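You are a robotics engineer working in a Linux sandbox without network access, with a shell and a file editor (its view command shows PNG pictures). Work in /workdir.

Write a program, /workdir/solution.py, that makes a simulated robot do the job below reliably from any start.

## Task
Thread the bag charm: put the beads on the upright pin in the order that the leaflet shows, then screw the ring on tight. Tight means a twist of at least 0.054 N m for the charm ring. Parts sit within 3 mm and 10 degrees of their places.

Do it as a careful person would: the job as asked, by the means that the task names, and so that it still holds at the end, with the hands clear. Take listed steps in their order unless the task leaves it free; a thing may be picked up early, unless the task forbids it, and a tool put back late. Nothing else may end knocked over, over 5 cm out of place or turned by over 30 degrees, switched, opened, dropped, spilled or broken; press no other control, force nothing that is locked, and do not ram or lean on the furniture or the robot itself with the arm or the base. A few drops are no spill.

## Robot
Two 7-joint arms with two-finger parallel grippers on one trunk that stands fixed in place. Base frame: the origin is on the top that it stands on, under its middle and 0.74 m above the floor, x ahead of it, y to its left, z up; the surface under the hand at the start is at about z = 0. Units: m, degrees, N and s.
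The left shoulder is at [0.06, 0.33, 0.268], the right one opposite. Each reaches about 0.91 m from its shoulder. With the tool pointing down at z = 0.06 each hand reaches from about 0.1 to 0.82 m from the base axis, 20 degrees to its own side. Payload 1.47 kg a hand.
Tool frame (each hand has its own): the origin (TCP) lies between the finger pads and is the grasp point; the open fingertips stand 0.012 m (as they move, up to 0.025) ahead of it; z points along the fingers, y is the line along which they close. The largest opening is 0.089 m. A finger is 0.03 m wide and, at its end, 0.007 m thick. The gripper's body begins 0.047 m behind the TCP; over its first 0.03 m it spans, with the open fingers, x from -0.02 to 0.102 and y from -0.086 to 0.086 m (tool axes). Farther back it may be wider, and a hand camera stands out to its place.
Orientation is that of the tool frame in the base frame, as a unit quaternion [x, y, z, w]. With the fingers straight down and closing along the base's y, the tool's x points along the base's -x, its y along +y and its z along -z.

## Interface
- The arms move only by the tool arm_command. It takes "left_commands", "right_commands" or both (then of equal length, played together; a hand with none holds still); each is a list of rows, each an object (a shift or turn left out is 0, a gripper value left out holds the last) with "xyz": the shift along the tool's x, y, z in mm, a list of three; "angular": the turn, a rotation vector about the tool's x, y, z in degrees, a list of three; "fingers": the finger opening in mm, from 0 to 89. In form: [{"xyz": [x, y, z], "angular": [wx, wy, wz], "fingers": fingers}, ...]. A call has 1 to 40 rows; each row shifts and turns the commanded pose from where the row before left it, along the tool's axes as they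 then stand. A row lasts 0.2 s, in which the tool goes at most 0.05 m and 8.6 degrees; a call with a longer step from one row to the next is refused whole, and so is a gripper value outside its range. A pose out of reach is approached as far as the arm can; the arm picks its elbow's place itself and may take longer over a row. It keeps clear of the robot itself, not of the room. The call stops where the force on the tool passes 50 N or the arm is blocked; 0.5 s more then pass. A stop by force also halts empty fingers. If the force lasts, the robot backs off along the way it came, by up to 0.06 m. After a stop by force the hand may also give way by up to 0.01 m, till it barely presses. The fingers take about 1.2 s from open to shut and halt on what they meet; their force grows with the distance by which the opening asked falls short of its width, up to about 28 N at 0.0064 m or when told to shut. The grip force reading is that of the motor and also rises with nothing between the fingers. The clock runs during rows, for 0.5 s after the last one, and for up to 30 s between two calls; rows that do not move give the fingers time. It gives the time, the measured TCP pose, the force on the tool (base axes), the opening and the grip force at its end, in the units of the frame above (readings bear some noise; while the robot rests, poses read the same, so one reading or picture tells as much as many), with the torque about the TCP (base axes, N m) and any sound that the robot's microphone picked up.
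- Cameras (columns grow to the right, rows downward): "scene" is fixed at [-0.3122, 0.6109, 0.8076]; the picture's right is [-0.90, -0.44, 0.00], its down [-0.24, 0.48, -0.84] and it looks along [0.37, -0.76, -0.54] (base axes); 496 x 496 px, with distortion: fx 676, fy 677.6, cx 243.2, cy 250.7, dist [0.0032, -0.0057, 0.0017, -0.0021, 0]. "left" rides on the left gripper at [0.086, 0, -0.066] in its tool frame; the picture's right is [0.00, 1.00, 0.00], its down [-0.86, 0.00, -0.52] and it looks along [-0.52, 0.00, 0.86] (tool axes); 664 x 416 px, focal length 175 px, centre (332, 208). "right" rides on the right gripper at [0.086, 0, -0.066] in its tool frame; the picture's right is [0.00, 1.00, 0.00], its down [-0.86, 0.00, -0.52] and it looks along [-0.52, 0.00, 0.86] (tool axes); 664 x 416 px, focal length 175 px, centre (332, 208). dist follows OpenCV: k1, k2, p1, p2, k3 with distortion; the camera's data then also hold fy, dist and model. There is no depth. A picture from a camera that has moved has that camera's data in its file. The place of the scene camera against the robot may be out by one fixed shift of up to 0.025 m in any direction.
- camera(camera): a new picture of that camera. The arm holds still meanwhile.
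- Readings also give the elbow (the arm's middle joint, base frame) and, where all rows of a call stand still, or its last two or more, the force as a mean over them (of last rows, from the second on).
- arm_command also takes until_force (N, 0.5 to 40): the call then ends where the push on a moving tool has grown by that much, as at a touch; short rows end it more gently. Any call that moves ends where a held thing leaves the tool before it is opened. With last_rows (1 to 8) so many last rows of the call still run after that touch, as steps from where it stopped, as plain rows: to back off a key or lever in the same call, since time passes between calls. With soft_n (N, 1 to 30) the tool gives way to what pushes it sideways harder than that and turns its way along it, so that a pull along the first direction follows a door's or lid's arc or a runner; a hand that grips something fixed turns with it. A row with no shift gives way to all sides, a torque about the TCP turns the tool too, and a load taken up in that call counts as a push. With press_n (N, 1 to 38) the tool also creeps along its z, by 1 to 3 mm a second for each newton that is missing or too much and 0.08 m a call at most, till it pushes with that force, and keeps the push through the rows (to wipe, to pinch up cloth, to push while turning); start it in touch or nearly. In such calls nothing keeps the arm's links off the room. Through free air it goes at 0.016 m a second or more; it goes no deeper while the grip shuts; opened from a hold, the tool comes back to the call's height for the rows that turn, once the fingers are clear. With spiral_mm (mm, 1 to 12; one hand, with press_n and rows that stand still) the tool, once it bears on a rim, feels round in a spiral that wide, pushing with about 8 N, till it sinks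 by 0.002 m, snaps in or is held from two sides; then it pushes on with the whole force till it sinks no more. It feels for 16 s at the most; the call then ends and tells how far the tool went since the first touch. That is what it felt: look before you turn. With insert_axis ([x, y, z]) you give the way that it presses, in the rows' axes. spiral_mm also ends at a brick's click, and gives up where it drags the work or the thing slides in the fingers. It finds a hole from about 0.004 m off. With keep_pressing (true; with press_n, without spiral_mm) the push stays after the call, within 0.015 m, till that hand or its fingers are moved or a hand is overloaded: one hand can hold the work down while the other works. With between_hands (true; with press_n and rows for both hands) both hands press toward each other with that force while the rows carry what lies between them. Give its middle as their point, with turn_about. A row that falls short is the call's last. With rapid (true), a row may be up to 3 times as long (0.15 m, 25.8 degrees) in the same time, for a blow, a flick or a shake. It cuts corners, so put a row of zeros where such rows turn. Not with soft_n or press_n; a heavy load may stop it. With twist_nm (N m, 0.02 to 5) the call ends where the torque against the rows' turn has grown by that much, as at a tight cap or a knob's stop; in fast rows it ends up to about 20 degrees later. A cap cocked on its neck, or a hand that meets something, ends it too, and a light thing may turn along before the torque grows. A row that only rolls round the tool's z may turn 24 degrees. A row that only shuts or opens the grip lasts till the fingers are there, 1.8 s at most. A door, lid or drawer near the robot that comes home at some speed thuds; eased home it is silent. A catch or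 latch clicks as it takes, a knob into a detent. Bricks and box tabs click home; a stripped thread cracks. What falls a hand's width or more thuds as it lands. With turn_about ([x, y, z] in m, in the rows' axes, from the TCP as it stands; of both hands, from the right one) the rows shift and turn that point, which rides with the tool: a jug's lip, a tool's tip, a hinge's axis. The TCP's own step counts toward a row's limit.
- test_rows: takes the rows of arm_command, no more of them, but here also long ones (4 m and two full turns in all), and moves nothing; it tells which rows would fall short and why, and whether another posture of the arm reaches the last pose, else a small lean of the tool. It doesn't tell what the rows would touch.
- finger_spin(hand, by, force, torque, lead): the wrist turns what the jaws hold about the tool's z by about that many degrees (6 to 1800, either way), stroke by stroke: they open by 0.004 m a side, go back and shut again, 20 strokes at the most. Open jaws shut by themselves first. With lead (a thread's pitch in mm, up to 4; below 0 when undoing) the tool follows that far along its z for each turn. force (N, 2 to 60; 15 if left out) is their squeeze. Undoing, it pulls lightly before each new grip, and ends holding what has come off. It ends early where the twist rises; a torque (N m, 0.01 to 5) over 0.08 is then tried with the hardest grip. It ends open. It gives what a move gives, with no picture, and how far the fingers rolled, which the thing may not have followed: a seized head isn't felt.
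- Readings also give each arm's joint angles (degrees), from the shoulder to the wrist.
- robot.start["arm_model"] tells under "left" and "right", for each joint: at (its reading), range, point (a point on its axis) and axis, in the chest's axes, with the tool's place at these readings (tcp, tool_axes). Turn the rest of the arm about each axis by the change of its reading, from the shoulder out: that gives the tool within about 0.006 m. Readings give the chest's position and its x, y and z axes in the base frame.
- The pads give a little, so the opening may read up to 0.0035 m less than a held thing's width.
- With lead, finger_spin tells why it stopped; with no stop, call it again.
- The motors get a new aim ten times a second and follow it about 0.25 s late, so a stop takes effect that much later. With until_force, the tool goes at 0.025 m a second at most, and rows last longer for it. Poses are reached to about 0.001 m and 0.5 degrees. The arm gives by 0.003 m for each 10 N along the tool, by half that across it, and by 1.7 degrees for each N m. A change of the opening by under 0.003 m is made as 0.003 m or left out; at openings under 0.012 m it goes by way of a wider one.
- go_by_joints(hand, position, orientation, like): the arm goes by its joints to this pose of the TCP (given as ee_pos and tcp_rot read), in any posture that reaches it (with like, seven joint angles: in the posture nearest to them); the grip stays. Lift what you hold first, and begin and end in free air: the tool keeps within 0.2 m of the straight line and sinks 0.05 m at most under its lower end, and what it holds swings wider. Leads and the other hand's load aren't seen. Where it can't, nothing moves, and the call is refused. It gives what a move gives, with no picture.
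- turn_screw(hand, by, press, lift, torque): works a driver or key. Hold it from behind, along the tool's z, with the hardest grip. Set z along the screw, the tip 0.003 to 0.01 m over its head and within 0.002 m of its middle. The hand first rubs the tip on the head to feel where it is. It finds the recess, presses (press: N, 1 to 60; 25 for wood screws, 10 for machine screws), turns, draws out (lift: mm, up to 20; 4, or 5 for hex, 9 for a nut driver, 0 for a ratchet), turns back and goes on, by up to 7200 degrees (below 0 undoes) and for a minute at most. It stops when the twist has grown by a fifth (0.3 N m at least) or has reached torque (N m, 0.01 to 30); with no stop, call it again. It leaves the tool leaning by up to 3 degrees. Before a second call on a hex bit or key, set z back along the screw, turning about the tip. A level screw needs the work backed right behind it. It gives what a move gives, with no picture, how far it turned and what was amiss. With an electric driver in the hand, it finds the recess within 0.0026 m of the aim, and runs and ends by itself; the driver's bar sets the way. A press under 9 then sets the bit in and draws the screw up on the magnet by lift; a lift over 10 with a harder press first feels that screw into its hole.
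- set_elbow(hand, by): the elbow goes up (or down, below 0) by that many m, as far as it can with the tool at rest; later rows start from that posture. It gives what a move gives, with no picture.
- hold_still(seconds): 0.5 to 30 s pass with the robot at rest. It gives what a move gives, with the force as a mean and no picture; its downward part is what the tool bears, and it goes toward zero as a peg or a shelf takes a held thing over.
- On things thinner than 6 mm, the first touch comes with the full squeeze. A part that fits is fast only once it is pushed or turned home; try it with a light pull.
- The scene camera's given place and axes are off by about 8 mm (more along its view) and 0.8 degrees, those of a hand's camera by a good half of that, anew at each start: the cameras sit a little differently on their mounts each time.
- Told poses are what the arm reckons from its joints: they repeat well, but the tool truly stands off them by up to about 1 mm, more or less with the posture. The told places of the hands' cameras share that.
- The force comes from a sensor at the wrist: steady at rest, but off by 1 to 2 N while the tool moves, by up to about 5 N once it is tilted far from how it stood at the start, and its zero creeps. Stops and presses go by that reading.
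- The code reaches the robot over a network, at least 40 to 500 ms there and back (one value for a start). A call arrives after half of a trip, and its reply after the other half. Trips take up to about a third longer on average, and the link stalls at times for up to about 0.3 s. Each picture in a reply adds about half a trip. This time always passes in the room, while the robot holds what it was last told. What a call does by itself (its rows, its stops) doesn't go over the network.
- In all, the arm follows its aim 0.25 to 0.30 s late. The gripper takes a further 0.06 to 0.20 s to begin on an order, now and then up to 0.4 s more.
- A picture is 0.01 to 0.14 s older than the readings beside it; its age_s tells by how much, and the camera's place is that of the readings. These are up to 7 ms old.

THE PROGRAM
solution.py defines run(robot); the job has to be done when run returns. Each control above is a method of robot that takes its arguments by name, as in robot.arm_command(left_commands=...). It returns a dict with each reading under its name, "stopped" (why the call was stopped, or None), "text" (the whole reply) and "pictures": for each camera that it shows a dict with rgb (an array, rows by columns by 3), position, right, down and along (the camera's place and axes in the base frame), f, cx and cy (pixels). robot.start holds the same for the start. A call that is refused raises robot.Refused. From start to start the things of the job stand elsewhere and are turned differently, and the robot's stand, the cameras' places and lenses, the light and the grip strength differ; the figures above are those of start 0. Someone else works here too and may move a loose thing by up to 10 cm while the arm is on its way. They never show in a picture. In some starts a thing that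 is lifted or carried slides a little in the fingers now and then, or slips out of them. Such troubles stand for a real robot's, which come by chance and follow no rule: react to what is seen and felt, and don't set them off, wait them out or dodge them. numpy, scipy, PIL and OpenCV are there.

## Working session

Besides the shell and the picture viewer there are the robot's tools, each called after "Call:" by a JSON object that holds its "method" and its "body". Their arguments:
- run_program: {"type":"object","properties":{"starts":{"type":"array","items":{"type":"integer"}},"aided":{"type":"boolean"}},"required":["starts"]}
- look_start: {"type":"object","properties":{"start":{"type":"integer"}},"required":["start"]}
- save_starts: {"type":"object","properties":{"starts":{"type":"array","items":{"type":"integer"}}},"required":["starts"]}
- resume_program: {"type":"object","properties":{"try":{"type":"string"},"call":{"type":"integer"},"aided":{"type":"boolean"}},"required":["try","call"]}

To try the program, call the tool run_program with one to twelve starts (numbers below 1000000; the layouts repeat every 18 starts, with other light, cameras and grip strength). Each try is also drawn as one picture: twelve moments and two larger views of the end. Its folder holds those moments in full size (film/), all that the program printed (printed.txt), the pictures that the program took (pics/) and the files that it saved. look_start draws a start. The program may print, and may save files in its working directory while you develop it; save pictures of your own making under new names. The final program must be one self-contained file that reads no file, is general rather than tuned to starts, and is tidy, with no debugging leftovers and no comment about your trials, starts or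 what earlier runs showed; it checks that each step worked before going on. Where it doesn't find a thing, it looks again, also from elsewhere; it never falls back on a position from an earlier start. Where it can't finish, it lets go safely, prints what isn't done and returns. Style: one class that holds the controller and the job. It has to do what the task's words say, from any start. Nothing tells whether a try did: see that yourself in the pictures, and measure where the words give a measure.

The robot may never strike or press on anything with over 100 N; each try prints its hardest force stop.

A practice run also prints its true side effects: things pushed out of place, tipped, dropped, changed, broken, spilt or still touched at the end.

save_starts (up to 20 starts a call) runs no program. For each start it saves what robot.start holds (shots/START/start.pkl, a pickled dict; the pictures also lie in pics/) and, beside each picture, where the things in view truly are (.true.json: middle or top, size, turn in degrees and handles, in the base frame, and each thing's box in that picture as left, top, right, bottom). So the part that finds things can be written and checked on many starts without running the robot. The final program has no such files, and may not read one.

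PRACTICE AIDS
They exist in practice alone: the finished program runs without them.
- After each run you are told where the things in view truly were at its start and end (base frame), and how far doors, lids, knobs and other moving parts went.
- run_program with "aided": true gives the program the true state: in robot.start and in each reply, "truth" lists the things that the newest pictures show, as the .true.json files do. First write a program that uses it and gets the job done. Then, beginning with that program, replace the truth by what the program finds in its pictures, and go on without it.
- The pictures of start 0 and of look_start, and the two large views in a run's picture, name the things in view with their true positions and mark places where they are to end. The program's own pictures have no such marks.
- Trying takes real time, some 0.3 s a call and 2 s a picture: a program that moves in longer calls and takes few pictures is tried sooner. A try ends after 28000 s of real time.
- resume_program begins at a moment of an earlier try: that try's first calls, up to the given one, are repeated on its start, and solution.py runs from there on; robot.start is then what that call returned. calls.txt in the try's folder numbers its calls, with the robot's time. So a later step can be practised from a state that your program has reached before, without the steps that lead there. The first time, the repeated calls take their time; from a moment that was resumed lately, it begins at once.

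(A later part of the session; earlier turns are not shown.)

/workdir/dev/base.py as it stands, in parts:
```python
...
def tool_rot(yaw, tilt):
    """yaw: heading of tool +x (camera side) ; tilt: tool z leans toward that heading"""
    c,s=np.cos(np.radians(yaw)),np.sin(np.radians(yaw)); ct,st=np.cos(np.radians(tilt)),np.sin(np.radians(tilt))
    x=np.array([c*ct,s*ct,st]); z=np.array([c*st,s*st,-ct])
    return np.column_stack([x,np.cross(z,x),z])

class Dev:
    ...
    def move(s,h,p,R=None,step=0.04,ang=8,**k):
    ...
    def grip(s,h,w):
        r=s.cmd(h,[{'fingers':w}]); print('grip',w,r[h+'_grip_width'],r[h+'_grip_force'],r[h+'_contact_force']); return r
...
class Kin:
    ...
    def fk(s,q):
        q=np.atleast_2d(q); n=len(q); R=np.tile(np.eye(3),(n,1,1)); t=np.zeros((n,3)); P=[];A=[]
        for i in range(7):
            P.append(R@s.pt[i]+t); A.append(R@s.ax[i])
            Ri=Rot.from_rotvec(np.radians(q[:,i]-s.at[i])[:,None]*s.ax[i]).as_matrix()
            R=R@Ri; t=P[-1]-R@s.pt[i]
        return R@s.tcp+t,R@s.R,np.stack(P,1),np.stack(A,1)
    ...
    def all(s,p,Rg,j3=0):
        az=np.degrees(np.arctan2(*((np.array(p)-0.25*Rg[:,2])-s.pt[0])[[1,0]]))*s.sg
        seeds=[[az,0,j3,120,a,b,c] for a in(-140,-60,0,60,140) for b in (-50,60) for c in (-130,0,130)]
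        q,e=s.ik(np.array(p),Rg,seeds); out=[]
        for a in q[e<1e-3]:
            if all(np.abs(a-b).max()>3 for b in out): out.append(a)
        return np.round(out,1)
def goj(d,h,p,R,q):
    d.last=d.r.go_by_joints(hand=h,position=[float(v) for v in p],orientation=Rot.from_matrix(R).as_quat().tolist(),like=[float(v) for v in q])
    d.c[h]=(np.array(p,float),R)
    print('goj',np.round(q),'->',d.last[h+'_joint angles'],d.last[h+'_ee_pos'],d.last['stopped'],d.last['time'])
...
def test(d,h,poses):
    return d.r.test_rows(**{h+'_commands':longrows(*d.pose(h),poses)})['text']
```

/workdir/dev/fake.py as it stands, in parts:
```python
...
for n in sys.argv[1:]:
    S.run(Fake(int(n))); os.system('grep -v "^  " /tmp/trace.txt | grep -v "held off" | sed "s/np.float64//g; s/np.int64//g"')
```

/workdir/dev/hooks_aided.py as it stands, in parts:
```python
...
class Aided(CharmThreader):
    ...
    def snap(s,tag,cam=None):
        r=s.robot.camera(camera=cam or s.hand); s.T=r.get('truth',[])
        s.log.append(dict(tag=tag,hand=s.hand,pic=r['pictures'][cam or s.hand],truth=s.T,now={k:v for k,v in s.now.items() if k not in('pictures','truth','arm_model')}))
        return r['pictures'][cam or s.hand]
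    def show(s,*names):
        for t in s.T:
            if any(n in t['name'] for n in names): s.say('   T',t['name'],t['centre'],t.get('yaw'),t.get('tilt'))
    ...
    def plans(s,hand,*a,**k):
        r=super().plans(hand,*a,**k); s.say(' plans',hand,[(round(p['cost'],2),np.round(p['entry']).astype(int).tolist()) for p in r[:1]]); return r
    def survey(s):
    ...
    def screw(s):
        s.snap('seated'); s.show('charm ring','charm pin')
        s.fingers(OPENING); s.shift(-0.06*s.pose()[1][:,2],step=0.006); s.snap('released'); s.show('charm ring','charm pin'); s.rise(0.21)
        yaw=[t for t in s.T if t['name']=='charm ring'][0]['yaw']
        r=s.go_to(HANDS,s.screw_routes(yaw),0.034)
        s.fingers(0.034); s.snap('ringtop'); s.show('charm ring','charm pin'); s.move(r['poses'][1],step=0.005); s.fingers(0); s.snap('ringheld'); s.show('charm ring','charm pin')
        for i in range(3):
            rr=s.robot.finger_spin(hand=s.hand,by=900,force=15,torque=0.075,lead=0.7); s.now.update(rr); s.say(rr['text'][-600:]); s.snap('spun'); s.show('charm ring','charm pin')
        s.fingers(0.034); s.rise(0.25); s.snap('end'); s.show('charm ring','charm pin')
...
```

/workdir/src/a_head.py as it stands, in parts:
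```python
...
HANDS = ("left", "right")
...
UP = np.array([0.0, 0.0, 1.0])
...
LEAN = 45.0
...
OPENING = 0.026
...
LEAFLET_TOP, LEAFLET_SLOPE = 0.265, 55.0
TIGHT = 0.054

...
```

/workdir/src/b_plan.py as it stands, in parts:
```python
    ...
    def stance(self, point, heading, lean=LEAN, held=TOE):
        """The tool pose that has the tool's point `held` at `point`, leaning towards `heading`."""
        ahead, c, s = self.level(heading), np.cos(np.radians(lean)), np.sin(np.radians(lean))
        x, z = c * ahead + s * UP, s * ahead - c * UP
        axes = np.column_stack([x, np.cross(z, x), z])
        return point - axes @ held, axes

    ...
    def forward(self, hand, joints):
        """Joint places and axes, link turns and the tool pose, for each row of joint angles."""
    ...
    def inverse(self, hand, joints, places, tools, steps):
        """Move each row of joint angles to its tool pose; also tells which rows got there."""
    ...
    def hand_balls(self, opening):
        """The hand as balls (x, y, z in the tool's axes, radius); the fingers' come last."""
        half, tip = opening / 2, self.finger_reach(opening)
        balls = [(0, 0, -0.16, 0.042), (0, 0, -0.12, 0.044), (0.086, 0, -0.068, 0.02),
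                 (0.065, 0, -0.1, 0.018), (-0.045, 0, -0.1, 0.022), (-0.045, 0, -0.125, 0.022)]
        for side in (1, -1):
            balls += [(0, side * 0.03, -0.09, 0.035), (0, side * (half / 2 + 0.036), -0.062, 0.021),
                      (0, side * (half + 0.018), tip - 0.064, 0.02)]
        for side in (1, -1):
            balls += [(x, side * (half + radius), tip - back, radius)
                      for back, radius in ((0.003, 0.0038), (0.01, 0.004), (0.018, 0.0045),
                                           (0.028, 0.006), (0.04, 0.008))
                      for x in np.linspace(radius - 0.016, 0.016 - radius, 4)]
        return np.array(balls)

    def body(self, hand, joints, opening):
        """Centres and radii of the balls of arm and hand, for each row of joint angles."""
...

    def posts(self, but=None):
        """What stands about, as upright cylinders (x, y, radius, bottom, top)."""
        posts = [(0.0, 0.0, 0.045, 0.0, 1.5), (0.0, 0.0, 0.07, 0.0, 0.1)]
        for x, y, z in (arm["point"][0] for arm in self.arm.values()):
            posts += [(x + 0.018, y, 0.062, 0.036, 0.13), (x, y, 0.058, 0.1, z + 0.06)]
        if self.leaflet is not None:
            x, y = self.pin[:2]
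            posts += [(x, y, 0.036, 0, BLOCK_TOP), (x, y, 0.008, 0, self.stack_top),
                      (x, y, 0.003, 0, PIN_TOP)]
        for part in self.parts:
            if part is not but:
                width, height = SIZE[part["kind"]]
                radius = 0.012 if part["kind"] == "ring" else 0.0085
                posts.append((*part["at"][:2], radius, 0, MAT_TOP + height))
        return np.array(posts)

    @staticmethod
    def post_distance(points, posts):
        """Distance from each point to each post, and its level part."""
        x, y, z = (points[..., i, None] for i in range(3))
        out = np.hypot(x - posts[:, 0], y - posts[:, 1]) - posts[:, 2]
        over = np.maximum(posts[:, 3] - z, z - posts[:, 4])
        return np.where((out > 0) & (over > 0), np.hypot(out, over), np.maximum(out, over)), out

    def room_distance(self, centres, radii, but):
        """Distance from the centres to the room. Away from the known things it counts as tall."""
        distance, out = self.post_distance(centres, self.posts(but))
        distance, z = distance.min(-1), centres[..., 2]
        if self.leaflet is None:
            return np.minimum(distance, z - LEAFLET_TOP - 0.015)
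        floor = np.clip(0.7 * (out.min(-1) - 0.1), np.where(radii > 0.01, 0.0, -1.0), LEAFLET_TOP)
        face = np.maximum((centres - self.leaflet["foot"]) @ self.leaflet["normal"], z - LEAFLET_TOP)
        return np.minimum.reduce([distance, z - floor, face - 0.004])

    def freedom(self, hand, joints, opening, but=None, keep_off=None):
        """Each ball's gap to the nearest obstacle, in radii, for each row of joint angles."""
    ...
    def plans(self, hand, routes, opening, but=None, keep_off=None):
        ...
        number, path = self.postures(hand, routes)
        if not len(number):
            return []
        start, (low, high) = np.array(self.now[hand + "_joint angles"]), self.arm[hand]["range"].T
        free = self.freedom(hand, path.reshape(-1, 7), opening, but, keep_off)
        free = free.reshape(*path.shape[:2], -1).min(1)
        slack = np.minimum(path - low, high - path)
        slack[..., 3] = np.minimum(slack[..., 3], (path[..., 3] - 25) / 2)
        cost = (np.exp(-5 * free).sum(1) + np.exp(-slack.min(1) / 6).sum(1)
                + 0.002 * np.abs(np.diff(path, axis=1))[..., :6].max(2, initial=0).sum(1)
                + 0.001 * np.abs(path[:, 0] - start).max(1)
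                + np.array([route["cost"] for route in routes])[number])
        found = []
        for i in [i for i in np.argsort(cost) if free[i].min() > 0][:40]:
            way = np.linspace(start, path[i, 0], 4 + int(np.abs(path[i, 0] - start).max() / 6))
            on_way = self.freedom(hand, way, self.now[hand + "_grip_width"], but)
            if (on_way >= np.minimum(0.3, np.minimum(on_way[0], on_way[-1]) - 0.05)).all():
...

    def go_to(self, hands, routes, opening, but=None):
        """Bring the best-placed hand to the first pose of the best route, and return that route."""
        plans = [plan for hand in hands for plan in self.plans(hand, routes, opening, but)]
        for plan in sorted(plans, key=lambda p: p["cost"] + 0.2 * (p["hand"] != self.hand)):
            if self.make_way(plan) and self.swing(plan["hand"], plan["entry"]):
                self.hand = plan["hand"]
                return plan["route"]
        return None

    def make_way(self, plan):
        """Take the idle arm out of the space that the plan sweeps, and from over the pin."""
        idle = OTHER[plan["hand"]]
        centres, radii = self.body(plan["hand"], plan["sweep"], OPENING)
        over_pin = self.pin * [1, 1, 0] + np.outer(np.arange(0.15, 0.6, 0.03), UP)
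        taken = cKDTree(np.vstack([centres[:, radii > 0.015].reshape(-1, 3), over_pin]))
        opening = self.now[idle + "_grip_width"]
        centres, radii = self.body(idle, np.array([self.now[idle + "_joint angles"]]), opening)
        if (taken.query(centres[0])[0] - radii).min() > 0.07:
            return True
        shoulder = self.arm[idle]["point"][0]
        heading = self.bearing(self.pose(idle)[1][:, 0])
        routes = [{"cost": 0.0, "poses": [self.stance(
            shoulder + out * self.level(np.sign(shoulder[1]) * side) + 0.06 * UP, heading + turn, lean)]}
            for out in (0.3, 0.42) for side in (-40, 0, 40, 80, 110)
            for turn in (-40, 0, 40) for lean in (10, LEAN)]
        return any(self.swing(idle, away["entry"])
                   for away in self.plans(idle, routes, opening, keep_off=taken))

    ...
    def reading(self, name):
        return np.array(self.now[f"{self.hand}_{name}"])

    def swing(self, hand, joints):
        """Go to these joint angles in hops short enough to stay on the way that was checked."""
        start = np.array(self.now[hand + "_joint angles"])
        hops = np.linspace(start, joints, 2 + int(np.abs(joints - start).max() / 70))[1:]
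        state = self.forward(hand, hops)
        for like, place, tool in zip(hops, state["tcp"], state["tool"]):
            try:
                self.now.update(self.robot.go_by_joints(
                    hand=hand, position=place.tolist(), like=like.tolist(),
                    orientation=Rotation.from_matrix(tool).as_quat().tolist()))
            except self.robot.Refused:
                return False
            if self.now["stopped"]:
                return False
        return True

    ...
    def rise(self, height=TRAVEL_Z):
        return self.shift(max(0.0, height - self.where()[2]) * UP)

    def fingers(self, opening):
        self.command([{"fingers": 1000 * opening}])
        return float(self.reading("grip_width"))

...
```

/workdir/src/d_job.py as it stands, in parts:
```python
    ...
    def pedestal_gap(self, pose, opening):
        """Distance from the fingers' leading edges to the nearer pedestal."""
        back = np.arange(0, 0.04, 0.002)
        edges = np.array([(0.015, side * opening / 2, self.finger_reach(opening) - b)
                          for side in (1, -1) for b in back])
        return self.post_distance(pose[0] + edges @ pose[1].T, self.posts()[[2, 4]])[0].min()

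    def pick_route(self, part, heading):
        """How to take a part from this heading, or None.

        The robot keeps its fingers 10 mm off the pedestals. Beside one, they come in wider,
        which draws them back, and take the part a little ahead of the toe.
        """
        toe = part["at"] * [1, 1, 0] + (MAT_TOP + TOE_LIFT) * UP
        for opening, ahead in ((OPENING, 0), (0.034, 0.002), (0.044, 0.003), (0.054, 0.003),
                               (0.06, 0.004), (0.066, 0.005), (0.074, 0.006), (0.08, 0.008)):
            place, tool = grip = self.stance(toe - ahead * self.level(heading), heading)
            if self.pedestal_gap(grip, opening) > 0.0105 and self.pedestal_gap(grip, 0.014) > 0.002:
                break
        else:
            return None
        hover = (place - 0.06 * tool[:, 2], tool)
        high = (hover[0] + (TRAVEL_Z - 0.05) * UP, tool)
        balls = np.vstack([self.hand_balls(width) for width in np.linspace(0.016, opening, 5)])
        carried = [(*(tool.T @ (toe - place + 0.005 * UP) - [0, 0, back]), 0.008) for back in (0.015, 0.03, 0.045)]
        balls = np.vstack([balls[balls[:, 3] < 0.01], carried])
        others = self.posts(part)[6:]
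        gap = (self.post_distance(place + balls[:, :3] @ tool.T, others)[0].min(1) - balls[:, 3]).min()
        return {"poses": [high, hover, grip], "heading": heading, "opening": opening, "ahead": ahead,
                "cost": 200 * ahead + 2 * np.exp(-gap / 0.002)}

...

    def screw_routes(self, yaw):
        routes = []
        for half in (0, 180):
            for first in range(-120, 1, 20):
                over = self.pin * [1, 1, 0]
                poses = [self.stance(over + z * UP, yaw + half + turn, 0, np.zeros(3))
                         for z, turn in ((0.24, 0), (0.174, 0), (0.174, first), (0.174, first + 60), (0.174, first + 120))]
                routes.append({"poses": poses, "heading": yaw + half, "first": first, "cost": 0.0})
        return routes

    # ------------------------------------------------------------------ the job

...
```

```bash
cd /workdir && python3 - <<'EOF'
import re
s=open('src/b_plan.py').read()
old=s[s.index("        cost = (np.exp(-5 * free)"):s.index("    def go_to(")]
new='''        elbow = self.forward(hand, path[:, 0])["point"][:, 3, 2] - self.arm[hand]["point"][0, 2]
        cost = (np.exp(-5 * free).sum(1) + np.exp(-slack.min(1) / 6).sum(1)
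                + 30 * (0.3 - elbow) ** 2 + (path[:, 0, 2] / 200) ** 2
                + 0.002 * np.abs(np.diff(path, axis=1))[..., :6].max(2, initial=0).sum(1)
                + 0.002 * np.abs(path[:, 0] - start).max(1)
                + np.array([route["cost"] for route in routes])[number])
        found = []
        for i in [i for i in np.argsort(cost) if free[i].min() > 0][:30]:
            way = self.way(hand, path[i, 0], but)
            if way is not None:
                found.append({"hand": hand, "route": routes[number[i]], "cost": cost[i],
                              "way": way, "path": path[i]})
                if len(found) == 3:
                    break
        return found

    def way(self, hand, goal, but):
        """Joint angles from the present ones to the goal, with a clear straight way between them."""
        start = np.array(self.now[hand + "_joint angles"])
        state = self.forward(hand, np.array([(start + goal) / 2, goal]).repeat(2, axis=0))
        raised, _ = self.inverse(hand, np.array([(start + goal) / 2, goal]).repeat(2, axis=0),
                                 state["tcp"] + np.outer([0.08, 0.18] * 2, UP), state["tool"], 10)
        for way in [[start, goal]] + [[start, via, goal] for via in raised]:
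            free = self.freedom(hand, self.between(way, 5), self.now[hand + "_grip_width"], but)
            if (free >= np.minimum(0.3, np.minimum(free[0], free[-1]) - 0.1)).all():
                return way
        return None

    @staticmethod
    def between(way, step):
        """The way's joint angles, at most `step` degrees apart."""
        return np.vstack([way[0]] + [np.linspace(a, b, 2 + int(np.abs(b - a).max() / step))[1:]
                                     for a, b in zip(way, way[1:])])

'''
s=s.replace(old,new)
s=s.replace('self.swing(plan["hand"], plan["entry"])','self.swing(plan["hand"], plan["way"])').replace('self.swing(idle, away["entry"])','self.swing(idle, away["way"])')
s=s.replace('''self.body(plan["hand"], plan["sweep"], OPENING)''','''self.body(plan["hand"], np.vstack([self.between(plan["way"], 12), plan["path"]]), OPENING)''')
s=s.replace('''    def swing(self, hand, joints):
        """Go to these joint angles in hops short enough to stay on the way that was checked."""
        start = np.array(self.now[hand + "_joint angles"])
        hops = np.linspace(start, joints, 2 + int(np.abs(joints - start).max() / 70))[1:]
''','''    def swing(self, hand, way):
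        """Go by the joints, in hops short enough to stay on the way that was checked."""
        hops = self.between(way, 70)[1:]
''')
open('src/b_plan.py','w').write(s)
s=open('dev/hooks_aided.py').read()
s=s.replace("np.round(p['entry']).astype(int).tolist())","np.round(p['way'][-1]).astype(int).tolist(),len(p['way']))")
open('dev/hooks_aided.py','w').write(s)
EOF
cat src/a_head.py src/b_plan.py src/d_job.py dev/hooks_aided.py > solution.py; python3 dev/fake.py 5 1 | cut -c1-150
```

```text
 plans left [((0.2), [69, -21, 7, 138, 35, 22, -42], 2)]
 plans right [((0.52), [-52, -36, -12, 134, 16, 120, -147], 2)]
 plans right [((0.26), [8, -13, -38, 106, -17, 88, 112], 2)]
GO left {'cost': (0.0), 'heading': (-90)} 0.5s
 plans left [((0.19), [125, -19, -47, 155, 25, -6, -42], 2)]
GO left {'cost': (0.0)} 0.1s
 plans left [((0.25), [44, 16, 39, 126, 22, -3, -35], 2)]
 plans right [((0.18), [44, -26, -42, 119, -43, 119, 143], 2)]
GO left {'cost': (0.0)} 0.3s
 plans left [((0.12), [61, 18, 8, 111, 57, 16, -73], 2)]
GO left {'cost': (0.0)} 0.1s
 plans left [((0.07), [53, -11, 6, 142, 72, 24, -93], 2)]
GO left {'cost': (0.0)} 0.1s
 plans left [((0.23), [47, 16, 19, 111, 54, 39, -95], 2)]
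 plans right [((0.5), [25, -26, 28, 145, -12, 96, 148], 2)]
== gold
 plans left [((0.2), [55, -19, 7, 149, 69, 33, -98], 2)]
 plans right [((0.45), [90, 1, -21, 120, -11, 102, 166], 2)]
GO left {'heading': (254.892), 'opening': (0.026), 'ahead': (0), 'cost': (0.042)} 0.6s
 plans left [((0.41), [46, 16, 20, 112, 54, 39, -95], 2)]
GO left {'heading': (240), 'cost': (0.0)} 0.3s
== teal
 plans left []
 plans right [((2.77), [48, 43, -127, 145, 15, 109, 152], 2)]
 plans left [((0.09), [21, -16, 14, 115, 11, 75, -48], 2)]
GO right {'heading': (105.623), 'opening': (0.066), 'ahead': (0.005), 'cost': (1.001)} 0.6s
 plans right [((0.74), [2, -28, 42, 143, -7, 96, 145], 3)]
GO right {'heading': (250), 'cost': (0.0)} 0.3s
== white
 plans left [((0.2), [60, -9, 0, 138, 59, 51, -109], 2)]
 plans right [((0.69), [-20, -20, 78, 125, 10, 104, 165], 2)]
 plans right [((0.22), [3, -16, -33, 111, -19, 82, 83], 2)]
GO left {'heading': (230.141), 'opening': (0.026), 'ahead': (0), 'cost': (0.0)} 0.9s
 plans left [((0.27), [54, 15, 12, 111, 57, 40, -96], 2)]
GO left {'heading': (240), 'cost': (0.0)} 0.3s
== pink
 plans left [((10.81), [53, 37, 29, 90, 21, 20, -52], 2)]
 plans right [((0.78), [1, -35, -63, 138, -2, 96, -136], 2)]
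 plans left [((0.1), [42, -12, -6, 110, 9, 81, -84], 2)]
GO right {'heading': (90.0), 'opening': (0.026), 'ahead': (0), 'cost': (0.057)} 0.7s
 plans right [((1.08), [50, -25, -45, 139, -7, 104, -164], 2)]
GO right {'heading': (180), 'cost': (0.0)} 0.3s
== purple
 plans left [((0.15), [53, 6, 10, 120, 50, 65, -116], 2)]
 plans right [((0.43), [109, -37, -57, 142, -2, 97, -137], 2)]
 plans right [((0.23), [14, -38, -37, 120, -18, 101, -156], 2)]
GO left {'heading': (206.556), 'opening': (0.026), 'ahead': (0), 'cost': (0.0)} 0.8s
 plans left [((0.25), [50, 15, 16, 111, 55, 39, -95], 2)]
GO left {'heading': (240), 'cost': (0.0)} 0.3s
== white
 plans left []
 plans right [((0.85), [-43, -45, -39, 154, 5, 97, -133], 2)]
 plans left [((0.09), [18, -17, 16, 115, 12, 75, -48], 2)]
GO right {'heading': (67.092), 'opening': (0.026), 'ahead': (0), 'cost': (0.097)} 0.7s
 plans right [((0.42), [-8, -34, -24, 151, 5, 102, -154], 2)]
GO right {'heading': (130), 'cost': (0.0)} 0.3s
== red
 plans left [((0.4), [51, -15, 17, 146, 76, 25, -94], 2)]
 plans right [((0.57), [4, -37, -8, 157, 30, 90, -134], 2)]
GO right {'heading': (124.875), 'opening': (0.026), 'ahead': (0), 'cost': (0.0)} 0.4s
 plans right [((0.34), [-5, -35, -26, 151, 5, 102, -153], 2)]
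GO right {'heading': (130), 'cost': (0.0)} 0.3s
== gold
 plans left []
 plans right [((0.47), [-38, -41, -55, 145, -4, 100, -137], 2)]
GO right {'heading': (64.465), 'opening': (0.026), 'ahead': (0), 'cost': (0.0)} 0.4s
 plans right [((0.34), [-4, -35, -28, 151, 4, 102, -152], 2)]
GO right {'heading': (130), 'cost': (0.0)} 0.3s
== ring
 plans left [((2.0), [54, 32, 21, 91, 41, 33, -78], 2)]
 plans right [((0.5), [-7, -39, -54, 145, 2, 94, -131], 2)]
GO right {'heading': (87.0), 'opening': (0.026), 'ahead': (0), 'cost': (0.0)} 0.4s
 plans right [((0.3), [0, -36, -31, 151, 3, 102, -150], 2)]
GO right {'heading': (130), 'cost': (0.0)} 0.2s
 plans left []
 plans right []
GO right None 0.0s
 plans left [((0.19), [17, -34, 18, 140, -37, 67, 91], 2)]
 plans right [((0.39), [69, 11, -11, 105, -22, 22, 32], 2)]
GO left {'cost': (0.0), 'heading': (45)} 0.2s
 plans left [((0.07), [29, -25, 13, 152, -48, 59, 114], 2)]
GO left {'cost': (0.0)} 0.1s
 plans left [((0.04), [14, -15, -1, 146, -64, 42, 106], 2)]
GO left {'cost': (0.0)} 0.1s
 plans left [((0.36), [-5, -48, -9, 170, -64, 32, 81], 2)]
GO left {'cost': (0.0)} 0.1s
 plans left [((0.88), [41, -42, 3, 159, -32, 93, 135], 2)]
GO left {'cost': (0.667)} 0.1s
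 plans left [((0.19), [37, -14, -8, 141, -52, 68, 121], 2)]
 plans right [((0.47), [59, 30, -3, 94, 50, 18, -60], 2)]
== gold
 plans left [((0.13), [47, -11, 2, 138, -49, 68, 121], 2)]
 plans right [((0.26), [40, 13, 2, 113, 61, 40, -97], 2)]
GO left {'heading': (45.805), 'opening': (0.026), 'ahead': (0), 'cost': (0.0)} 0.7s
 plans left [((0.32), [37, -6, -7, 132, -46, 74, 126], 2)]
GO left {'heading': (75), 'cost': (0.0)} 0.4s
== teal
 plans left [((0.11), [30, 14, -12, 111, -50, 61, 111], 2)]
 plans right []
GO left {'heading': (64.95), 'opening': (0.026), 'ahead': (0), 'cost': (0.0)} 0.5s
 plans left [((0.24), [20, -6, 9, 133, -45, 73, 125], 2)]
GO left {'heading': (75), 'cost': (0.0)} 0.4s
== white
 plans left [((0.15), [39, 1, 10, 123, -34, 88, 139], 2)]
 plans right [((0.25), [31, 18, 14, 106, 52, 49, -100], 2)]
GO left {'heading': (79.95), 'opening': (0.026), 'ahead': (0), 'cost': (0.0)} 0.6s
 plans left [((0.2), [29, 1, 0, 124, -41, 80, 131], 2)]
GO left {'heading': (85), 'cost': (0.0)} 0.4s
== pink
 plans left [((1.33), [7, 44, -4, 61, -32, 104, 130], 2)]
 plans right []
GO left {'heading': (126.0), 'opening': (0.026), 'ahead': (0), 'cost': (0.446)} 0.3s
 plans left [((0.59), [27, -28, -7, 155, -62, 51, 106], 2)]
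GO left {'heading': (45), 'cost': (0.0)} 0.3s
== purple
 plans left [((0.1), [35, -10, 6, 138, -52, 62, 117], 2)]
 plans right [((0.28), [32, 19, 14, 107, 55, 29, -85], 2)]
GO left {'heading': (46.766), 'opening': (0.026), 'ahead': (0), 'cost': (0.001)} 0.5s
 plans left [((0.18), [28, -13, 0, 141, -50, 67, 120], 2)]
GO left {'heading': (65), 'cost': (0.0)} 0.3s
== white
 plans left [((0.28), [16, 19, -1, 102, -45, 76, 119], 2)]
 plans right []
GO left {'heading': (85.684), 'opening': (0.026), 'ahead': (0), 'cost': (0.063)} 0.3s
 plans left [((0.17), [31, 8, -3, 115, -36, 87, 135], 2)]
GO left {'heading': (95), 'cost': (0.0)} 0.3s
== red
 plans left [((0.11), [37, -1, 2, 125, -33, 89, 140], 2)]
 plans right [((0.28), [38, 18, 19, 110, 54, 24, -82], 2)]
GO left {'heading': (90.522), 'opening': (0.026), 'ahead': (0), 'cost': (0.0)} 0.5s
 plans left [((0.12), [31, 1, -2, 124, -41, 80, 131], 2)]
GO left {'heading': (85), 'cost': (0.0)} 0.3s
== gold
 plans left [((0.12), [21, 15, -9, 110, -52, 58, 108], 2)]
 plans right []
GO left {'heading': (65.128), 'opening': (0.026), 'ahead': (0), 'cost': (0.001)} 0.4s
 plans left [((0.13), [32, -6, -2, 132, -46, 74, 126], 2)]
GO left {'heading': (75), 'cost': (0.0)} 0.3s
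== ring
 plans left [((1.95), [-33, 52, 18, 48, 15, 116, -136], 2)]
 plans right []
GO left {'heading': (239.0), 'opening': (0.026), 'ahead': (0), 'cost': (0.444)} 0.2s
 plans left [((0.21), [-27, 13, 1, 110, 42, 80, -127], 2)]
GO left {'heading': (275), 'cost': (0.0)} 0.3s
 plans left [((0.11), [-12, -5, 11, 121, 1, 64, -138], 2)]
 plans right []
GO left {'heading': (223.0), 'first': (0), 'cost': (0.0)} 0.3s



Traceback (most recent call last):
  File "/workdir/solution.py", line 628, in run
    try: j.work()
         ~~~~~~^^
  File "/workdir/solution.py", line 541, in work
    self.screw()
    ~~~~~~~~~~^^
  File "/workdir/solution.py", line 621, in screw
    s.fingers(0.034); s.snap('ringtop'); s.show('charm ring','charm pin'); s.move(r['poses'][1],step=0.005); s.fingers(0); s.snap('ringheld'); s.show(
                                                                                  ~^^^^^^^^^
TypeError: 'NoneType' object is not subscriptable
```

```bash
cd /workdir && cat > dev/e12.py <<'EOF'
import re
def run(robot):
    d=Dev(robot); kr=Kin(robot.start,'right'); kl=Kin(robot.start,'left'); Z=np.array([0,0,1.]); pin=np.array([0.176,-0.29,0.174]); h='left'
    u=pin-[0.06,-0.33,0.174]; u/=np.linalg.norm(u)
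    first=True
    for j1 in (-20,20,65,110,155):
        q=np.array([j1,-25 if j1<120 else 0,max(-170,-100-j1),120,0,70,90.]); p,R,_,_=kr.fk(q); goj(d,'right',p[0],R[0],q)
        if first:
            R=tool_rot(-80,0); p=np.array([0.25,-0.15,0.35]); goj(d,h,p,R,[q for q in kl.all(p,R,0) if q[5]>0][0]); d.move(h,pin+u*0.06+Z*0.03); first=False
        for w in ((32,) if j1!=65 else (5,32)):
            d.grip(h,w); line=''
            for y in range(-130,91,15):
                s=test(d,h,[(pin+u*0.06,tool_rot(y,0)),(pin-u*0.025,tool_rot(y,0))])
                m=re.search(r'short by ([\d.]+)',s); line+=' %d:%s'%(y,25-round(float(m.group(1))*1000) if m else 'ok')
            print('##',j1,w,line)
EOF
cat dev/base.py dev/e12.py > solution.py; python3 - <<'EOF'
import pickle,numpy as np
L=pickle.load(open('/workdir/runs/008_start1/log.pkl','rb'))
for l in L[:14]: print(l[0],l[3]['left_contact_force'],l[3]['left_torque'])
EOF
```

```text
above [-1.0, -0.4, 0.5] [-0.01, -0.11, -0.11]
at [-1.3, -0.3, 0.1] [0.01, -0.15, -0.13]
held [-1.4, -0.1, 0.2] [-0.01, -0.15, -0.14]
over [-1.2, -0.3, 0.2] [0.0, -0.14, -0.11]
on [-1.2, -0.2, 0.2] [-0.01, -0.15, -0.12]
on [-1.3, -0.2, 0.6] [0.04, -0.16, -0.13]
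above [-1.0, -0.5, 0.1] [0.04, -0.13, -0.11]
at [-1.1, -0.3, 0.0] [0.04, -0.14, -0.1]
held [-1.2, -0.3, 0.2] [0.05, -0.13, -0.11]
over [-1.2, -0.3, 0.0] [0.02, -0.13, -0.11]
on [-1.2, -0.3, 0.0] [0.03, -0.15, -0.11]
on [-1.2, -0.4, 0.5] [0.01, -0.14, -0.09]
above [-1.4, -1.1, 0.1] [0.11, -0.18, -0.18]
at [-1.6, -0.9, -0.3] [0.12, -0.17, -0.17]
```

Call:
{"method": "run_program", "body": {"starts": [5], "aided": true}}

```text
start 5: the program ran to its end; ended at 50 s after 103 calls; force stops 0; side effects: giftbox was pushed out of place; charm leaflet is still touched; picture: runs/014_start5/film.png
truly, at the start (base frame, m): gold flat bead middle [0.197, -0.134, 0.01], turned -91.0 degrees; teal round bead middle [0.096, -0.406, 0.013], turned -81.0 degrees; white round bead middle [0.144, -0.152, 0.013], turned -113.0 degrees; pink square bead middle [0.192, -0.447, 0.013], turned -90.0 degrees; purple round bead middle [0.096, -0.183, 0.013], turned -108.0 degrees; white round bead middle [0.164, -0.396, 0.013], turned -84.0 degrees; red round bead middle [0.2, -0.169, 0.013], turned -92.0 degrees; gold flat bead middle [0.107, -0.448, 0.01], turned -91.0 degrees; charm ring middle [0.203, -0.407, 0.022], turned -93.0 degrees; pink gift box right front ear middle [0.047, -0.776, 0.002], turned to -0.0 degrees (shut 90.0, open 0.0); bag charm leaflet middle [0.367, -0.265, 0.133], turned -87.0 degrees; powder compact middle [0.086, -0.62, 0.009], turned -90.0 degrees; pink gift box wall top middle [0.156, -0.743, 0.002], turned to -0.0 degrees (shut 90.0, open 0.0); pink gift box inner wall middle [0.156, -0.713, 0.002], turned to -0.0 degrees (shut 90.0, open 0.0); pink gift box front wall middle [0.156, -0.774, 0.002], turned to -0.0 degrees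 (shut 90.0, open 0.0); pink gift box right side middle [0.047, -0.868, 0.002], turned to -0.0 degrees (shut 90.0, open 0.0)
truly, at the end (base frame, m): gold flat bead middle [0.197, -0.134, 0.01], turned -91.0 degrees; teal round bead middle [0.096, -0.406, 0.013], turned -81.0 degrees; white round bead middle [0.144, -0.152, 0.013], turned -113.0 degrees; pink square bead middle [0.192, -0.447, 0.013], turned -90.0 degrees; purple round bead middle [0.096, -0.183, 0.013], turned -108.0 degrees; white round bead middle [0.164, -0.396, 0.013], turned -84.0 degrees; red round bead middle [0.2, -0.169, 0.013], turned -92.0 degrees; gold flat bead middle [0.107, -0.448, 0.01], turned -91.0 degrees; charm ring middle [0.203, -0.407, 0.022], turned -93.0 degrees; charm pin middle [0.176, -0.29, 0.073], turned -90.0 degrees; bag charm leaflet middle [0.376, -0.204, 0.133], turned -82.0 degrees; black round bead middle [0.156, -0.19, 0.013], turned -90.0 degrees; yellow square bead middle [0.156, -0.44, 0.013], turned -90.0 degrees; mascara carton middle [0.206, -0.62, 0.009], turned -87.0 degrees; pink gift box inner wall middle [0.276, -0.688, 0.002], turned to 0.0 degrees (shut 90.0, open 0.0); pink gift box wall top middle [0.265, -0.717, 0.002], turned to -0.0 degrees (shut 90.0, open 0.0)
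truly, parts that move: pink gift box right front ear turns from 90 (shut) to 0 (open) degrees: -0 at the start, -0 to -0 on the way, 0 at the end; pink gift box wall top turns from 90 (shut) to 0 (open) degrees: -0 at the start, -0 to -0 on the way, -0 at the end; pink gift box inner wall turns from 90 (shut) to 0 (open) degrees: -0 at the start, -0 to -0 on the way, 0 at the end; pink gift box front wall turns from 90 (shut) to 0 (open) degrees: -0 at the start, -0 to -0 on the way, -0 at the end; pink gift box right side turns from 90 (shut) to 0 (open) degrees: -0 at the start, -0 to -0 on the way, -0 at the end
goj [-20. -25. -80. 120.   0.  70.  90.] -> [-20.2, -24.6, -79.8, 120.0, 0.2, 69.9, 89.9] [0.0074, -0.7511, 0.2378] None 2.3
goj [ 68.   8.   0.  87.  -0.  85. -12.] -> [65.0, 8.0, 4.0, 87.2, -0.7, 85.0, -11.2] [0.2494, -0.1501, 0.3501] None 5.6
move [ 0.2327 -0.2704  0.204 ] err [0.7 0.1 1. ] [0.2, 0.0, -0.2] 0.0889 [71. 32.  4. 77. -2. 71. -5.] t 8.2 
grip 32 0.032 0.0 [0.0, 0.0, -0.1]
## -20 32  -130:-28 -115:-19 -100:-16 -85:-15 -70:-16 -55:-14 -40:-17 -25:-20 -10:-23 5:-20 20:-23 35:-19 50:-8 65:-15 80:-15
goj [  20.  -25. -120.  120.    0.   70.   90.] -> [19.3, -25.8, -119.1, 119.8, -0.9, 70.3, 90.7] [0.0318, -0.7269, 0.1183] None 16.8
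grip 32 0.032 0.1 [0.0, 0.0, 0.0]
## 20 32  -130:-39 -115:-3 -100:1 -85:-7 -70:-8 -55:-6 -40:2 -25:6 -10:2 5:-6 20:-4 35:-4 50:-4 65:2 80:5
goj [  65.  -25. -165.  120.    0.   70.   90.] -> [60.5, -25.5, -160.3, 119.9, -2.0, 69.9, 91.6] [0.0144, -0.6845, 0.0363] None 23.9
grip 5 0.0043 0.1 [0.1, -0.1, 0.0]
## 65 5  -130:-33 -115:-4 -100:-10 -85:-8 -70:-6 -55:-7 -40:-4 -25:1 -10:-11 5:-14 20:-11 35:-14 50:-11 65:1 80:-6
grip 32 0.0324 0.1 [0.0, 0.0, -0.2]
## 65 32  -130:-33 -115:-4 -100:-10 -85:-8 -70:-7 -55:-7 -40:-4 -25:1 -10:-11 5:-14 20:-11 35:-14 50:-11 65:1 80:-6
goj [ 110.  -25. -170.  120.    0.   70.   90.] -> [103.9, -25.3, -163.6, 120.2, -2.8, 70.0, 92.7] [0.2467, -0.6306, 0.0333] None 37.4
grip 32 0.0324 0.0 [0.1, 0.0, 0.1]
## 110 32  -130:-40 -115:-4 -100:-3 -85:-2 -70:0 -55:0 -40:1 -25:0 -10:-7 5:-8 20:-7 35:-8 50:-6 65:2 80:0
goj [ 155.    0. -170.  120.    0.   70.   90.] -> [139.9, 0.0, -154.8, 120.0, -0.1, 70.1, 90.1] [0.4655, -0.4381, 0.2008] None 44.5
grip 32 0.0324 0.1 [0.1, 0.0, 0.1]
## 155 32  -130:-35 -115:-4 -100:-10 -85:-8 -70:-6 -55:-7 -40:-6 -25:1 -10:-11 5:-15 20:-12 35:-15 50:-11 65:0 80:-6
```

```bash
cd /workdir && python3 - <<'EOF'
s=open('src/d_job.py').read()
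old=s[s.index("    def screw_routes"):s.index("    # ------------------------------------------------------------------ the job")]
new='''    def screw_routes(self):
        """Quarter turns about the pin, with the hand as upright as there is room for."""
        loop = self.pin * [1, 1, 0] + LOOP_Z * UP
        return [{"heading": heading, "lean": lean, "cost": abs(lean) / 25, "poses": [
            self.stance(loop + over * UP, heading - turn, lean, LOOP_GRIP)
            for over, turn in ((0.05, 0), (0.05, 90), (0, 90), (0, 60), (0, 30), (0, 0))]}
            for lean in (0, -10, -18, -26, LEAN) for heading in range(0, 360, 15)]

'''
s=s.replace(old,new); open('src/d_job.py','w').write(s)
s=open('src/a_head.py').read()
s=s.replace("TIGHT = 0.054","LOOP_Z, LOOP_GRIP = 0.156, np.array([0.0, 0.0, 0.0185])\nTIGHT = 0.054"); open('src/a_head.py','w').write(s)
s=open('src/b_plan.py').read()
s=s.replace("(x, y, 0.058, 0.1, z + 0.06)","(x, y, 0.068, 0.13, z + 0.06)"); open('src/b_plan.py','w').write(s)
s=open('dev/hooks_aided.py').read()
old=s[s.index("        r=s.go_to(HANDS,s.screw_routes(yaw)"):s.index("ORDER=")]
new='''        r=s.go_to(HANDS,s.screw_routes(),0.034); loop=s.pin*[1,1,0]+LOOP_Z*UP
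        at=lambda turn,z=0: s.stance(loop+z*UP,r['heading']-turn,r['lean'],LOOP_GRIP)
        t0=(r['heading']-yaw)%90
        s.fingers(0.034); s.move(at(t0,0.05)); s.snap('ringtop'); s.show('charm ring','charm pin'); s.move(at(t0),step=0.005); done=False
        for i in range(20):
            s.fingers(0)
            if i<15: s.move(*[at(t) for t in np.linspace(t0,90,17)[1:]],twist_nm=0.15)
            else:
                for t in range(4,91,4):
                    s.move(at(t))
                    if 'crack' in s.now['text'] or abs(s.reading('torque')[2])>1.0: done=True; break
            s.fingers(0.034); t0=0
            if i%3==0 or i>13: s.snap('spun'); s.show('charm ring','charm pin')
            if done: break
            s.move(at(60),at(30),at(0))
        s.rise(0.25); s.snap('end'); s.show('charm ring','charm pin')
'''
s=s.replace(old,new); open('dev/hooks_aided.py','w').write(s)
EOF
cat src/a_head.py src/b_plan.py src/d_job.py dev/hooks_aided.py > solution.py; python3 dev/fake.py 5 | cut -c1-150 | grep -v "^ plans" | tail -32
```

```text
GO left {'cost': (0.0), 'heading': (-90)} 0.4s
GO left {'cost': (0.0)} 0.1s
GO left {'cost': (0.0)} 0.3s
GO left {'cost': (0.0)} 0.1s
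GO left {'cost': (0.0)} 0.1s
== gold
GO left {'heading': (254.892), 'opening': (0.026), 'ahead': (0), 'cost': (0.042)} 0.4s
GO left {'heading': (250), 'cost': (0.0)} 0.2s
== teal
GO left None 0.0s
== teal
GO left None 0.0s
== teal
GO left None 0.0s
== teal
GO left None 0.0s
Traceback (most recent call last):
  File "/workdir/solution.py", line 638, in run
    try: j.work()
         ~~~~~~^^
  File "/workdir/solution.py", line 537, in work
    self.put_on(kind)
    ~~~~~~~~~~~^^^^^^
  File "/workdir/solution.py", line 531, in put_on
    raise RuntimeError("pick failed")
RuntimeError: pick failed
```

```bash
cd /workdir && python3 - <<'EOF'
s=open('src/b_plan.py').read()
s=s.replace('''        posts = [(0.0, 0.0, 0.045, 0.0, 1.5), (0.0, 0.0, 0.07, 0.0, 0.1)]
        for x, y, z in (arm["point"][0] for arm in self.arm.values()):
            posts += [(x + 0.018, y, 0.062, 0.036, 0.13), (x, y, 0.068, 0.13, z + 0.06)]
        if self.leaflet is not None:
''','''        posts = []
        if self.leaflet is not None:
''')
s=s.replace('''    def posts(self, but=None):
        """What stands about, as upright cylinders (x, y, radius, bottom, top)."""
''','''    def robot_posts(self):
        """The pedestals, the shoulders and the mast, as upright cylinders (x, y, radius, bottom, top)."""
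        shapes = [(0.018, 0.062, 0.036, 0.1), (0.0, 0.048, 0.1, 0.2), (0.0, 0.062, 0.2, 0.33)]
        return np.array([(arm["point"][0, 0] + ahead, arm["point"][0, 1], *shape)
                         for ahead, *shape in shapes for arm in self.arm.values()]
                        + [(0.0, 0.0, 0.045, 0.0, 1.5), (0.0, 0.0, 0.07, 0.0, 0.1)])

    def posts(self, but=None):
        """The job's things as upright cylinders."""
''')
s=s.replace("        return np.array(posts)\n","        return np.reshape(posts, (-1, 5))\n")
s=s.replace("self.post_distance(centres, self.posts(but))","self.post_distance(centres, np.vstack([self.robot_posts(), self.posts(but)]))")
s=s.replace('''        balls = [(0, 0, -0.16, 0.042), (0, 0, -0.12, 0.044), (0.086, 0, -0.068, 0.02),
''','''        balls = [(0, 0, -0.16, 0.042), (0, 0, -0.108, 0.06), (0.086, 0, -0.068, 0.02),
''').replace('''[(0, side * 0.03, -0.09, 0.035), (0, side * (half / 2 + 0.036), -0.062, 0.021),
                      (0,''','''[(0, side * (half / 2 + 0.036), -0.062, 0.021),
                      (0,''')
open('src/b_plan.py','w').write(s)
s=open('src/d_job.py').read()
s=s.replace("self.posts()[[2, 4]]","self.robot_posts()[:2]").replace("self.posts(part)[6:]","self.posts(part)")
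open('src/d_job.py','w').write(s)
EOF
cat src/a_head.py src/b_plan.py src/d_job.py dev/hooks_aided.py > solution.py; python3 dev/fake.py 5 | cut -c1-150 | grep -v "^ plans" | tail -32; grep plans /tmp/trace.txt | tail -3
```

```text
GO left {'cost': (0.0)} 0.1s
GO left {'cost': (0.0)} 0.3s
GO left {'cost': (0.0)} 0.1s
GO left {'cost': (0.0)} 0.1s
== gold
GO left {'heading': (254.892), 'opening': (0.026), 'ahead': (0), 'cost': (0.042)} 0.3s
GO left {'heading': (240), 'cost': (0.0)} 0.3s
== teal
GO right {'heading': (104.969), 'opening': (0.066), 'ahead': (0.005), 'cost': (1.001)} 0.5s
GO right {'heading': (140), 'cost': (0.0)} 0.3s
== white
GO left {'heading': (229.932), 'opening': (0.026), 'ahead': (0), 'cost': (0.0)} 0.7s
GO left {'heading': (240), 'cost': (0.0)} 0.2s
== pink
GO right {'heading': (90.0), 'opening': (0.026), 'ahead': (0), 'cost': (0.057)} 0.5s
GO right {'heading': (180), 'cost': (0.0)} 0.2s
== purple
GO left {'heading': (212.296), 'opening': (0.026), 'ahead': (0), 'cost': (0.0)} 0.8s
GO left {'heading': (240), 'cost': (0.0)} 0.2s
== white
GO right {'heading': (68.574), 'opening': (0.026), 'ahead': (0), 'cost': (0.105)} 0.4s
GO right {'heading': (130), 'cost': (0.0)} 0.3s
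== red
GO right {'heading': (124.41), 'opening': (0.026), 'ahead': (0), 'cost': (0.0)} 0.5s
GO right {'heading': (130), 'cost': (0.0)} 0.3s
== gold
GO right {'heading': (53.464), 'opening': (0.026), 'ahead': (0), 'cost': (0.0)} 0.5s
GO right {'heading': (130), 'cost': (0.0)} 0.3s
== ring
GO right {'heading': (87.0), 'opening': (0.026), 'ahead': (0), 'cost': (0.0)} 0.4s
GO right {'heading': (130), 'cost': (0.0)} 0.3s
GO right {'heading': (60), 'lean': (-26), 'cost': (1.04)} 0.7s
 plans right [(np.float64(0.32), [2, -37, -33, 151, 3, 102, -149], 2)]
 plans left [(np.float64(1.57), [63, 27, 18, 86, -2, 61, 139], 2)]
 plans right [(np.float64(1.71), [32, -52, 6, 157, -6, 98, -25], 2)]
```

Call:
{"method": "run_program", "body": {"starts": [5], "aided": true}}

```text
start 5: the program ran to its end; ended at 990 s after 612 calls; force stops 1, the hardest at 82 N; side effects: none; picture: runs/015_start5/film.png
truly, at the start (base frame, m): gold flat bead middle [0.197, -0.134, 0.01], turned -91.0 degrees; teal round bead middle [0.096, -0.406, 0.013], turned -81.0 degrees; white round bead middle [0.144, -0.152, 0.013], turned -113.0 degrees; pink square bead middle [0.192, -0.447, 0.013], turned -90.0 degrees; purple round bead middle [0.096, -0.183, 0.013], turned -108.0 degrees; white round bead middle [0.164, -0.396, 0.013], turned -84.0 degrees; red round bead middle [0.2, -0.169, 0.013], turned -92.0 degrees; gold flat bead middle [0.107, -0.448, 0.01], turned -91.0 degrees; charm ring middle [0.203, -0.407, 0.022], turned -93.0 degrees; pink gift box right front ear middle [0.047, -0.776, 0.002], turned to -0.0 degrees (shut 90.0, open 0.0); bag charm leaflet middle [0.367, -0.265, 0.133], turned -87.0 degrees; powder compact middle [0.086, -0.62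, 0.009], turned -90.0 degrees; pink gift box wall top middle [0.156, -0.743, 0.002], turned to -0.0 degrees (shut 90.0, open 0.0); pink gift box inner wall middle [0.156, -0.713, 0.002], turned to -0.0 degrees (shut 90.0, open 0.0); pink gift box front wall middle [0.156, -0.774, 0.002], turned to -0.0 degrees (shut 90.0, open 0.0); pink gift box right side middle [0.047, -0.868, 0.002], turned to -0.0 degrees (shut 90.0, open 0.0)
truly, at the end (base frame, m): gold flat bead middle [0.177, -0.29, 0.037], turned -107.0 degrees; teal round bead middle [0.176, -0.29, 0.048], turned -43.0 degrees; white round bead middle [0.176, -0.29, 0.062], turned -101.0 degrees; pink square bead middle [0.176, -0.29, 0.075], turned 1.0 degrees; purple round bead middle [0.177, -0.29, 0.089], turned -88.0 degrees; white round bead middle [0.176, -0.289, 0.103], turned -10.0 degrees; red round bead middle [0.176, -0.289, 0.117], turned -134.0 degrees; gold flat bead middle [0.176, -0.289, 0.128], turned -43.0 degrees; charm ring middle [0.176, -0.29, 0.15], turned -27.0 degrees; charm pin middle [0.176, -0.29, 0.073], turned -90.0 degrees; bag charm leaflet middle [0.337, -0.321, 0.133], turned -86.0 degrees; black round bead middle [0.156, -0.19, 0.013], turned -90.0 degrees; yellow square bead middle [0.156, -0.44, 0.013], turned -90.0 degrees; mascara carton middle [0.206, -0.62, 0.009], turned -87.0 degrees; powder compact middle [0.086, -0.62, 0.009], turned -90.0 degrees
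truly, parts that move: pink gift box right front ear turns from 90 (shut) to 0 (open) degrees: -0 at the start, -0 to -0 on the way, -0 at the end; pink gift box wall top turns from 90 (shut) to 0 (open) degrees: -0 at the start, -0 to -0 on the way, -0 at the end; pink gift box inner wall turns from 90 (shut) to 0 (open) degrees: -0 at the start, -0 to -0 on the way, -0 at the end; pink gift box front wall turns from 90 (shut) to 0 (open) degrees: -0 at the start, -0 to -0 on the way, -0 at the end; pink gift box right side turns from 90 (shut) to 0 (open) degrees: -0 at the start, -0 to -0 on the way, -0 at the end; pink gift box left front ear turns from 90 (shut) to 0 (open) degrees: -0 at the start, -0 to -0 on the way, -0 at the end
MOVED {'kind': 'white', 'at': array([ 0.155, -0.408,  0.014]), 'yaw': -46.0}
```

```bash
cd /workdir && sed -i 's/np.float64//g; s/np.int64//g' runs/015_start5/trace.txt; grep -n "^GO\|^==\|REFUSED\|blocked\|reach\|passed\|thud\|crack\|left the" runs/015_start5/trace.txt | cut -c1-330 | head -60; python3 - <<'EOF'
import pickle
L=pickle.load(open('/workdir/runs/015_start5/log.pkl','rb')); last=None
for i,l in enumerate(L):
    for t in l['truth']:
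        if t['name']=='bag charm leaflet' and t['centre']!=last: last=t['centre']; print(i,l['tag'],l['now']['time'],t['centre'],t['yaw'])
EOF
```

```text
12:GO left {'cost': (0.0), 'heading': (-90)} 5.3s
15:GO left {'cost': (0.0)} 1.5s
21:GO left {'cost': (0.0)} 4.0s
24:GO left {'cost': (0.0)} 1.3s
27:GO left {'cost': (0.0)} 1.2s
30:== gold
34:GO left {'heading': (254.892), 'opening': (0.026), 'ahead': (0), 'cost': (0.042)} 1.9s
49:GO left {'heading': (240), 'cost': (0.0)} 2.2s
71:== teal
81:GO right {'heading': (104.969), 'opening': (0.066), 'ahead': (0.005), 'cost': (1.001)} 9.9s
95:GO right {'heading': (140), 'cost': (0.0)} 3.0s
113:== white
119:GO left {'heading': (229.932), 'opening': (0.026), 'ahead': (0), 'cost': (0.0)} 4.7s
134:GO left {'heading': (240), 'cost': (0.0)} 2.2s
156:== pink
162:GO right {'heading': (90.0), 'opening': (0.026), 'ahead': (0), 'cost': (0.057)} 3.6s
178:GO right {'heading': (180), 'cost': (0.0)} 3.7s
198:== purple
204:GO left {'heading': (219.173), 'opening': (0.026), 'ahead': (0), 'cost': (0.0)} 3.6s
218:GO left {'heading': (240), 'cost': (0.0)} 2.5s
238:== white
245:GO right {'heading': (68.574), 'opening': (0.026), 'ahead': (0), 'cost': (0.105)} 5.5s
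262:== white
266:GO right {'heading': (71.83), 'opening': (0.026), 'ahead': (0), 'cost': (0.145)} 1.2s
272:== white
276:GO right {'heading': (76.706), 'opening': (0.026), 'ahead': (0), 'cost': (0.003)} 1.5s
291:GO right {'heading': (130), 'cost': (0.0)} 2.2s
374:== red
380:  go_ l n0  t506 [0.3181, -0.0971, 0.2685] F [1.4, -0.4, 1.0] Tz -0.03 w 0.0299 [ 70 -17 -14 144 -34  12  17] ['stopped (left hand): the force on the tool passed its limit at 82 N (the readings are from after the stop); the commanded pose is now the measured one']
383:GO left {'heading': (283.675), 'opening': (0.026), 'ahead': (0), 'cost': (0.0)} 7.3s
399:GO left {'heading': (240), 'cost': (0.0)} 7.6s
419:== gold
425:GO right {'heading': (104.668), 'opening': (0.026), 'ahead': (0), 'cost': (0.0)} 3.6s
440:GO right {'heading': (140), 'cost': (0.0)} 2.0s
462:== ring
466:GO right {'heading': (87.0), 'opening': (0.026), 'ahead': (0), 'cost': (0.0)} 1.5s
480:GO right {'heading': (130), 'cost': (0.0)} 2.3s
502:GO right {'heading': (60), 'lean': (-18), 'cost': (0.72)} 3.7s
0 start 1.1 [0.367, -0.265, 0.133] -87.0
53 hover red 512.6 [0.337, -0.321, 0.133] -86.0
```

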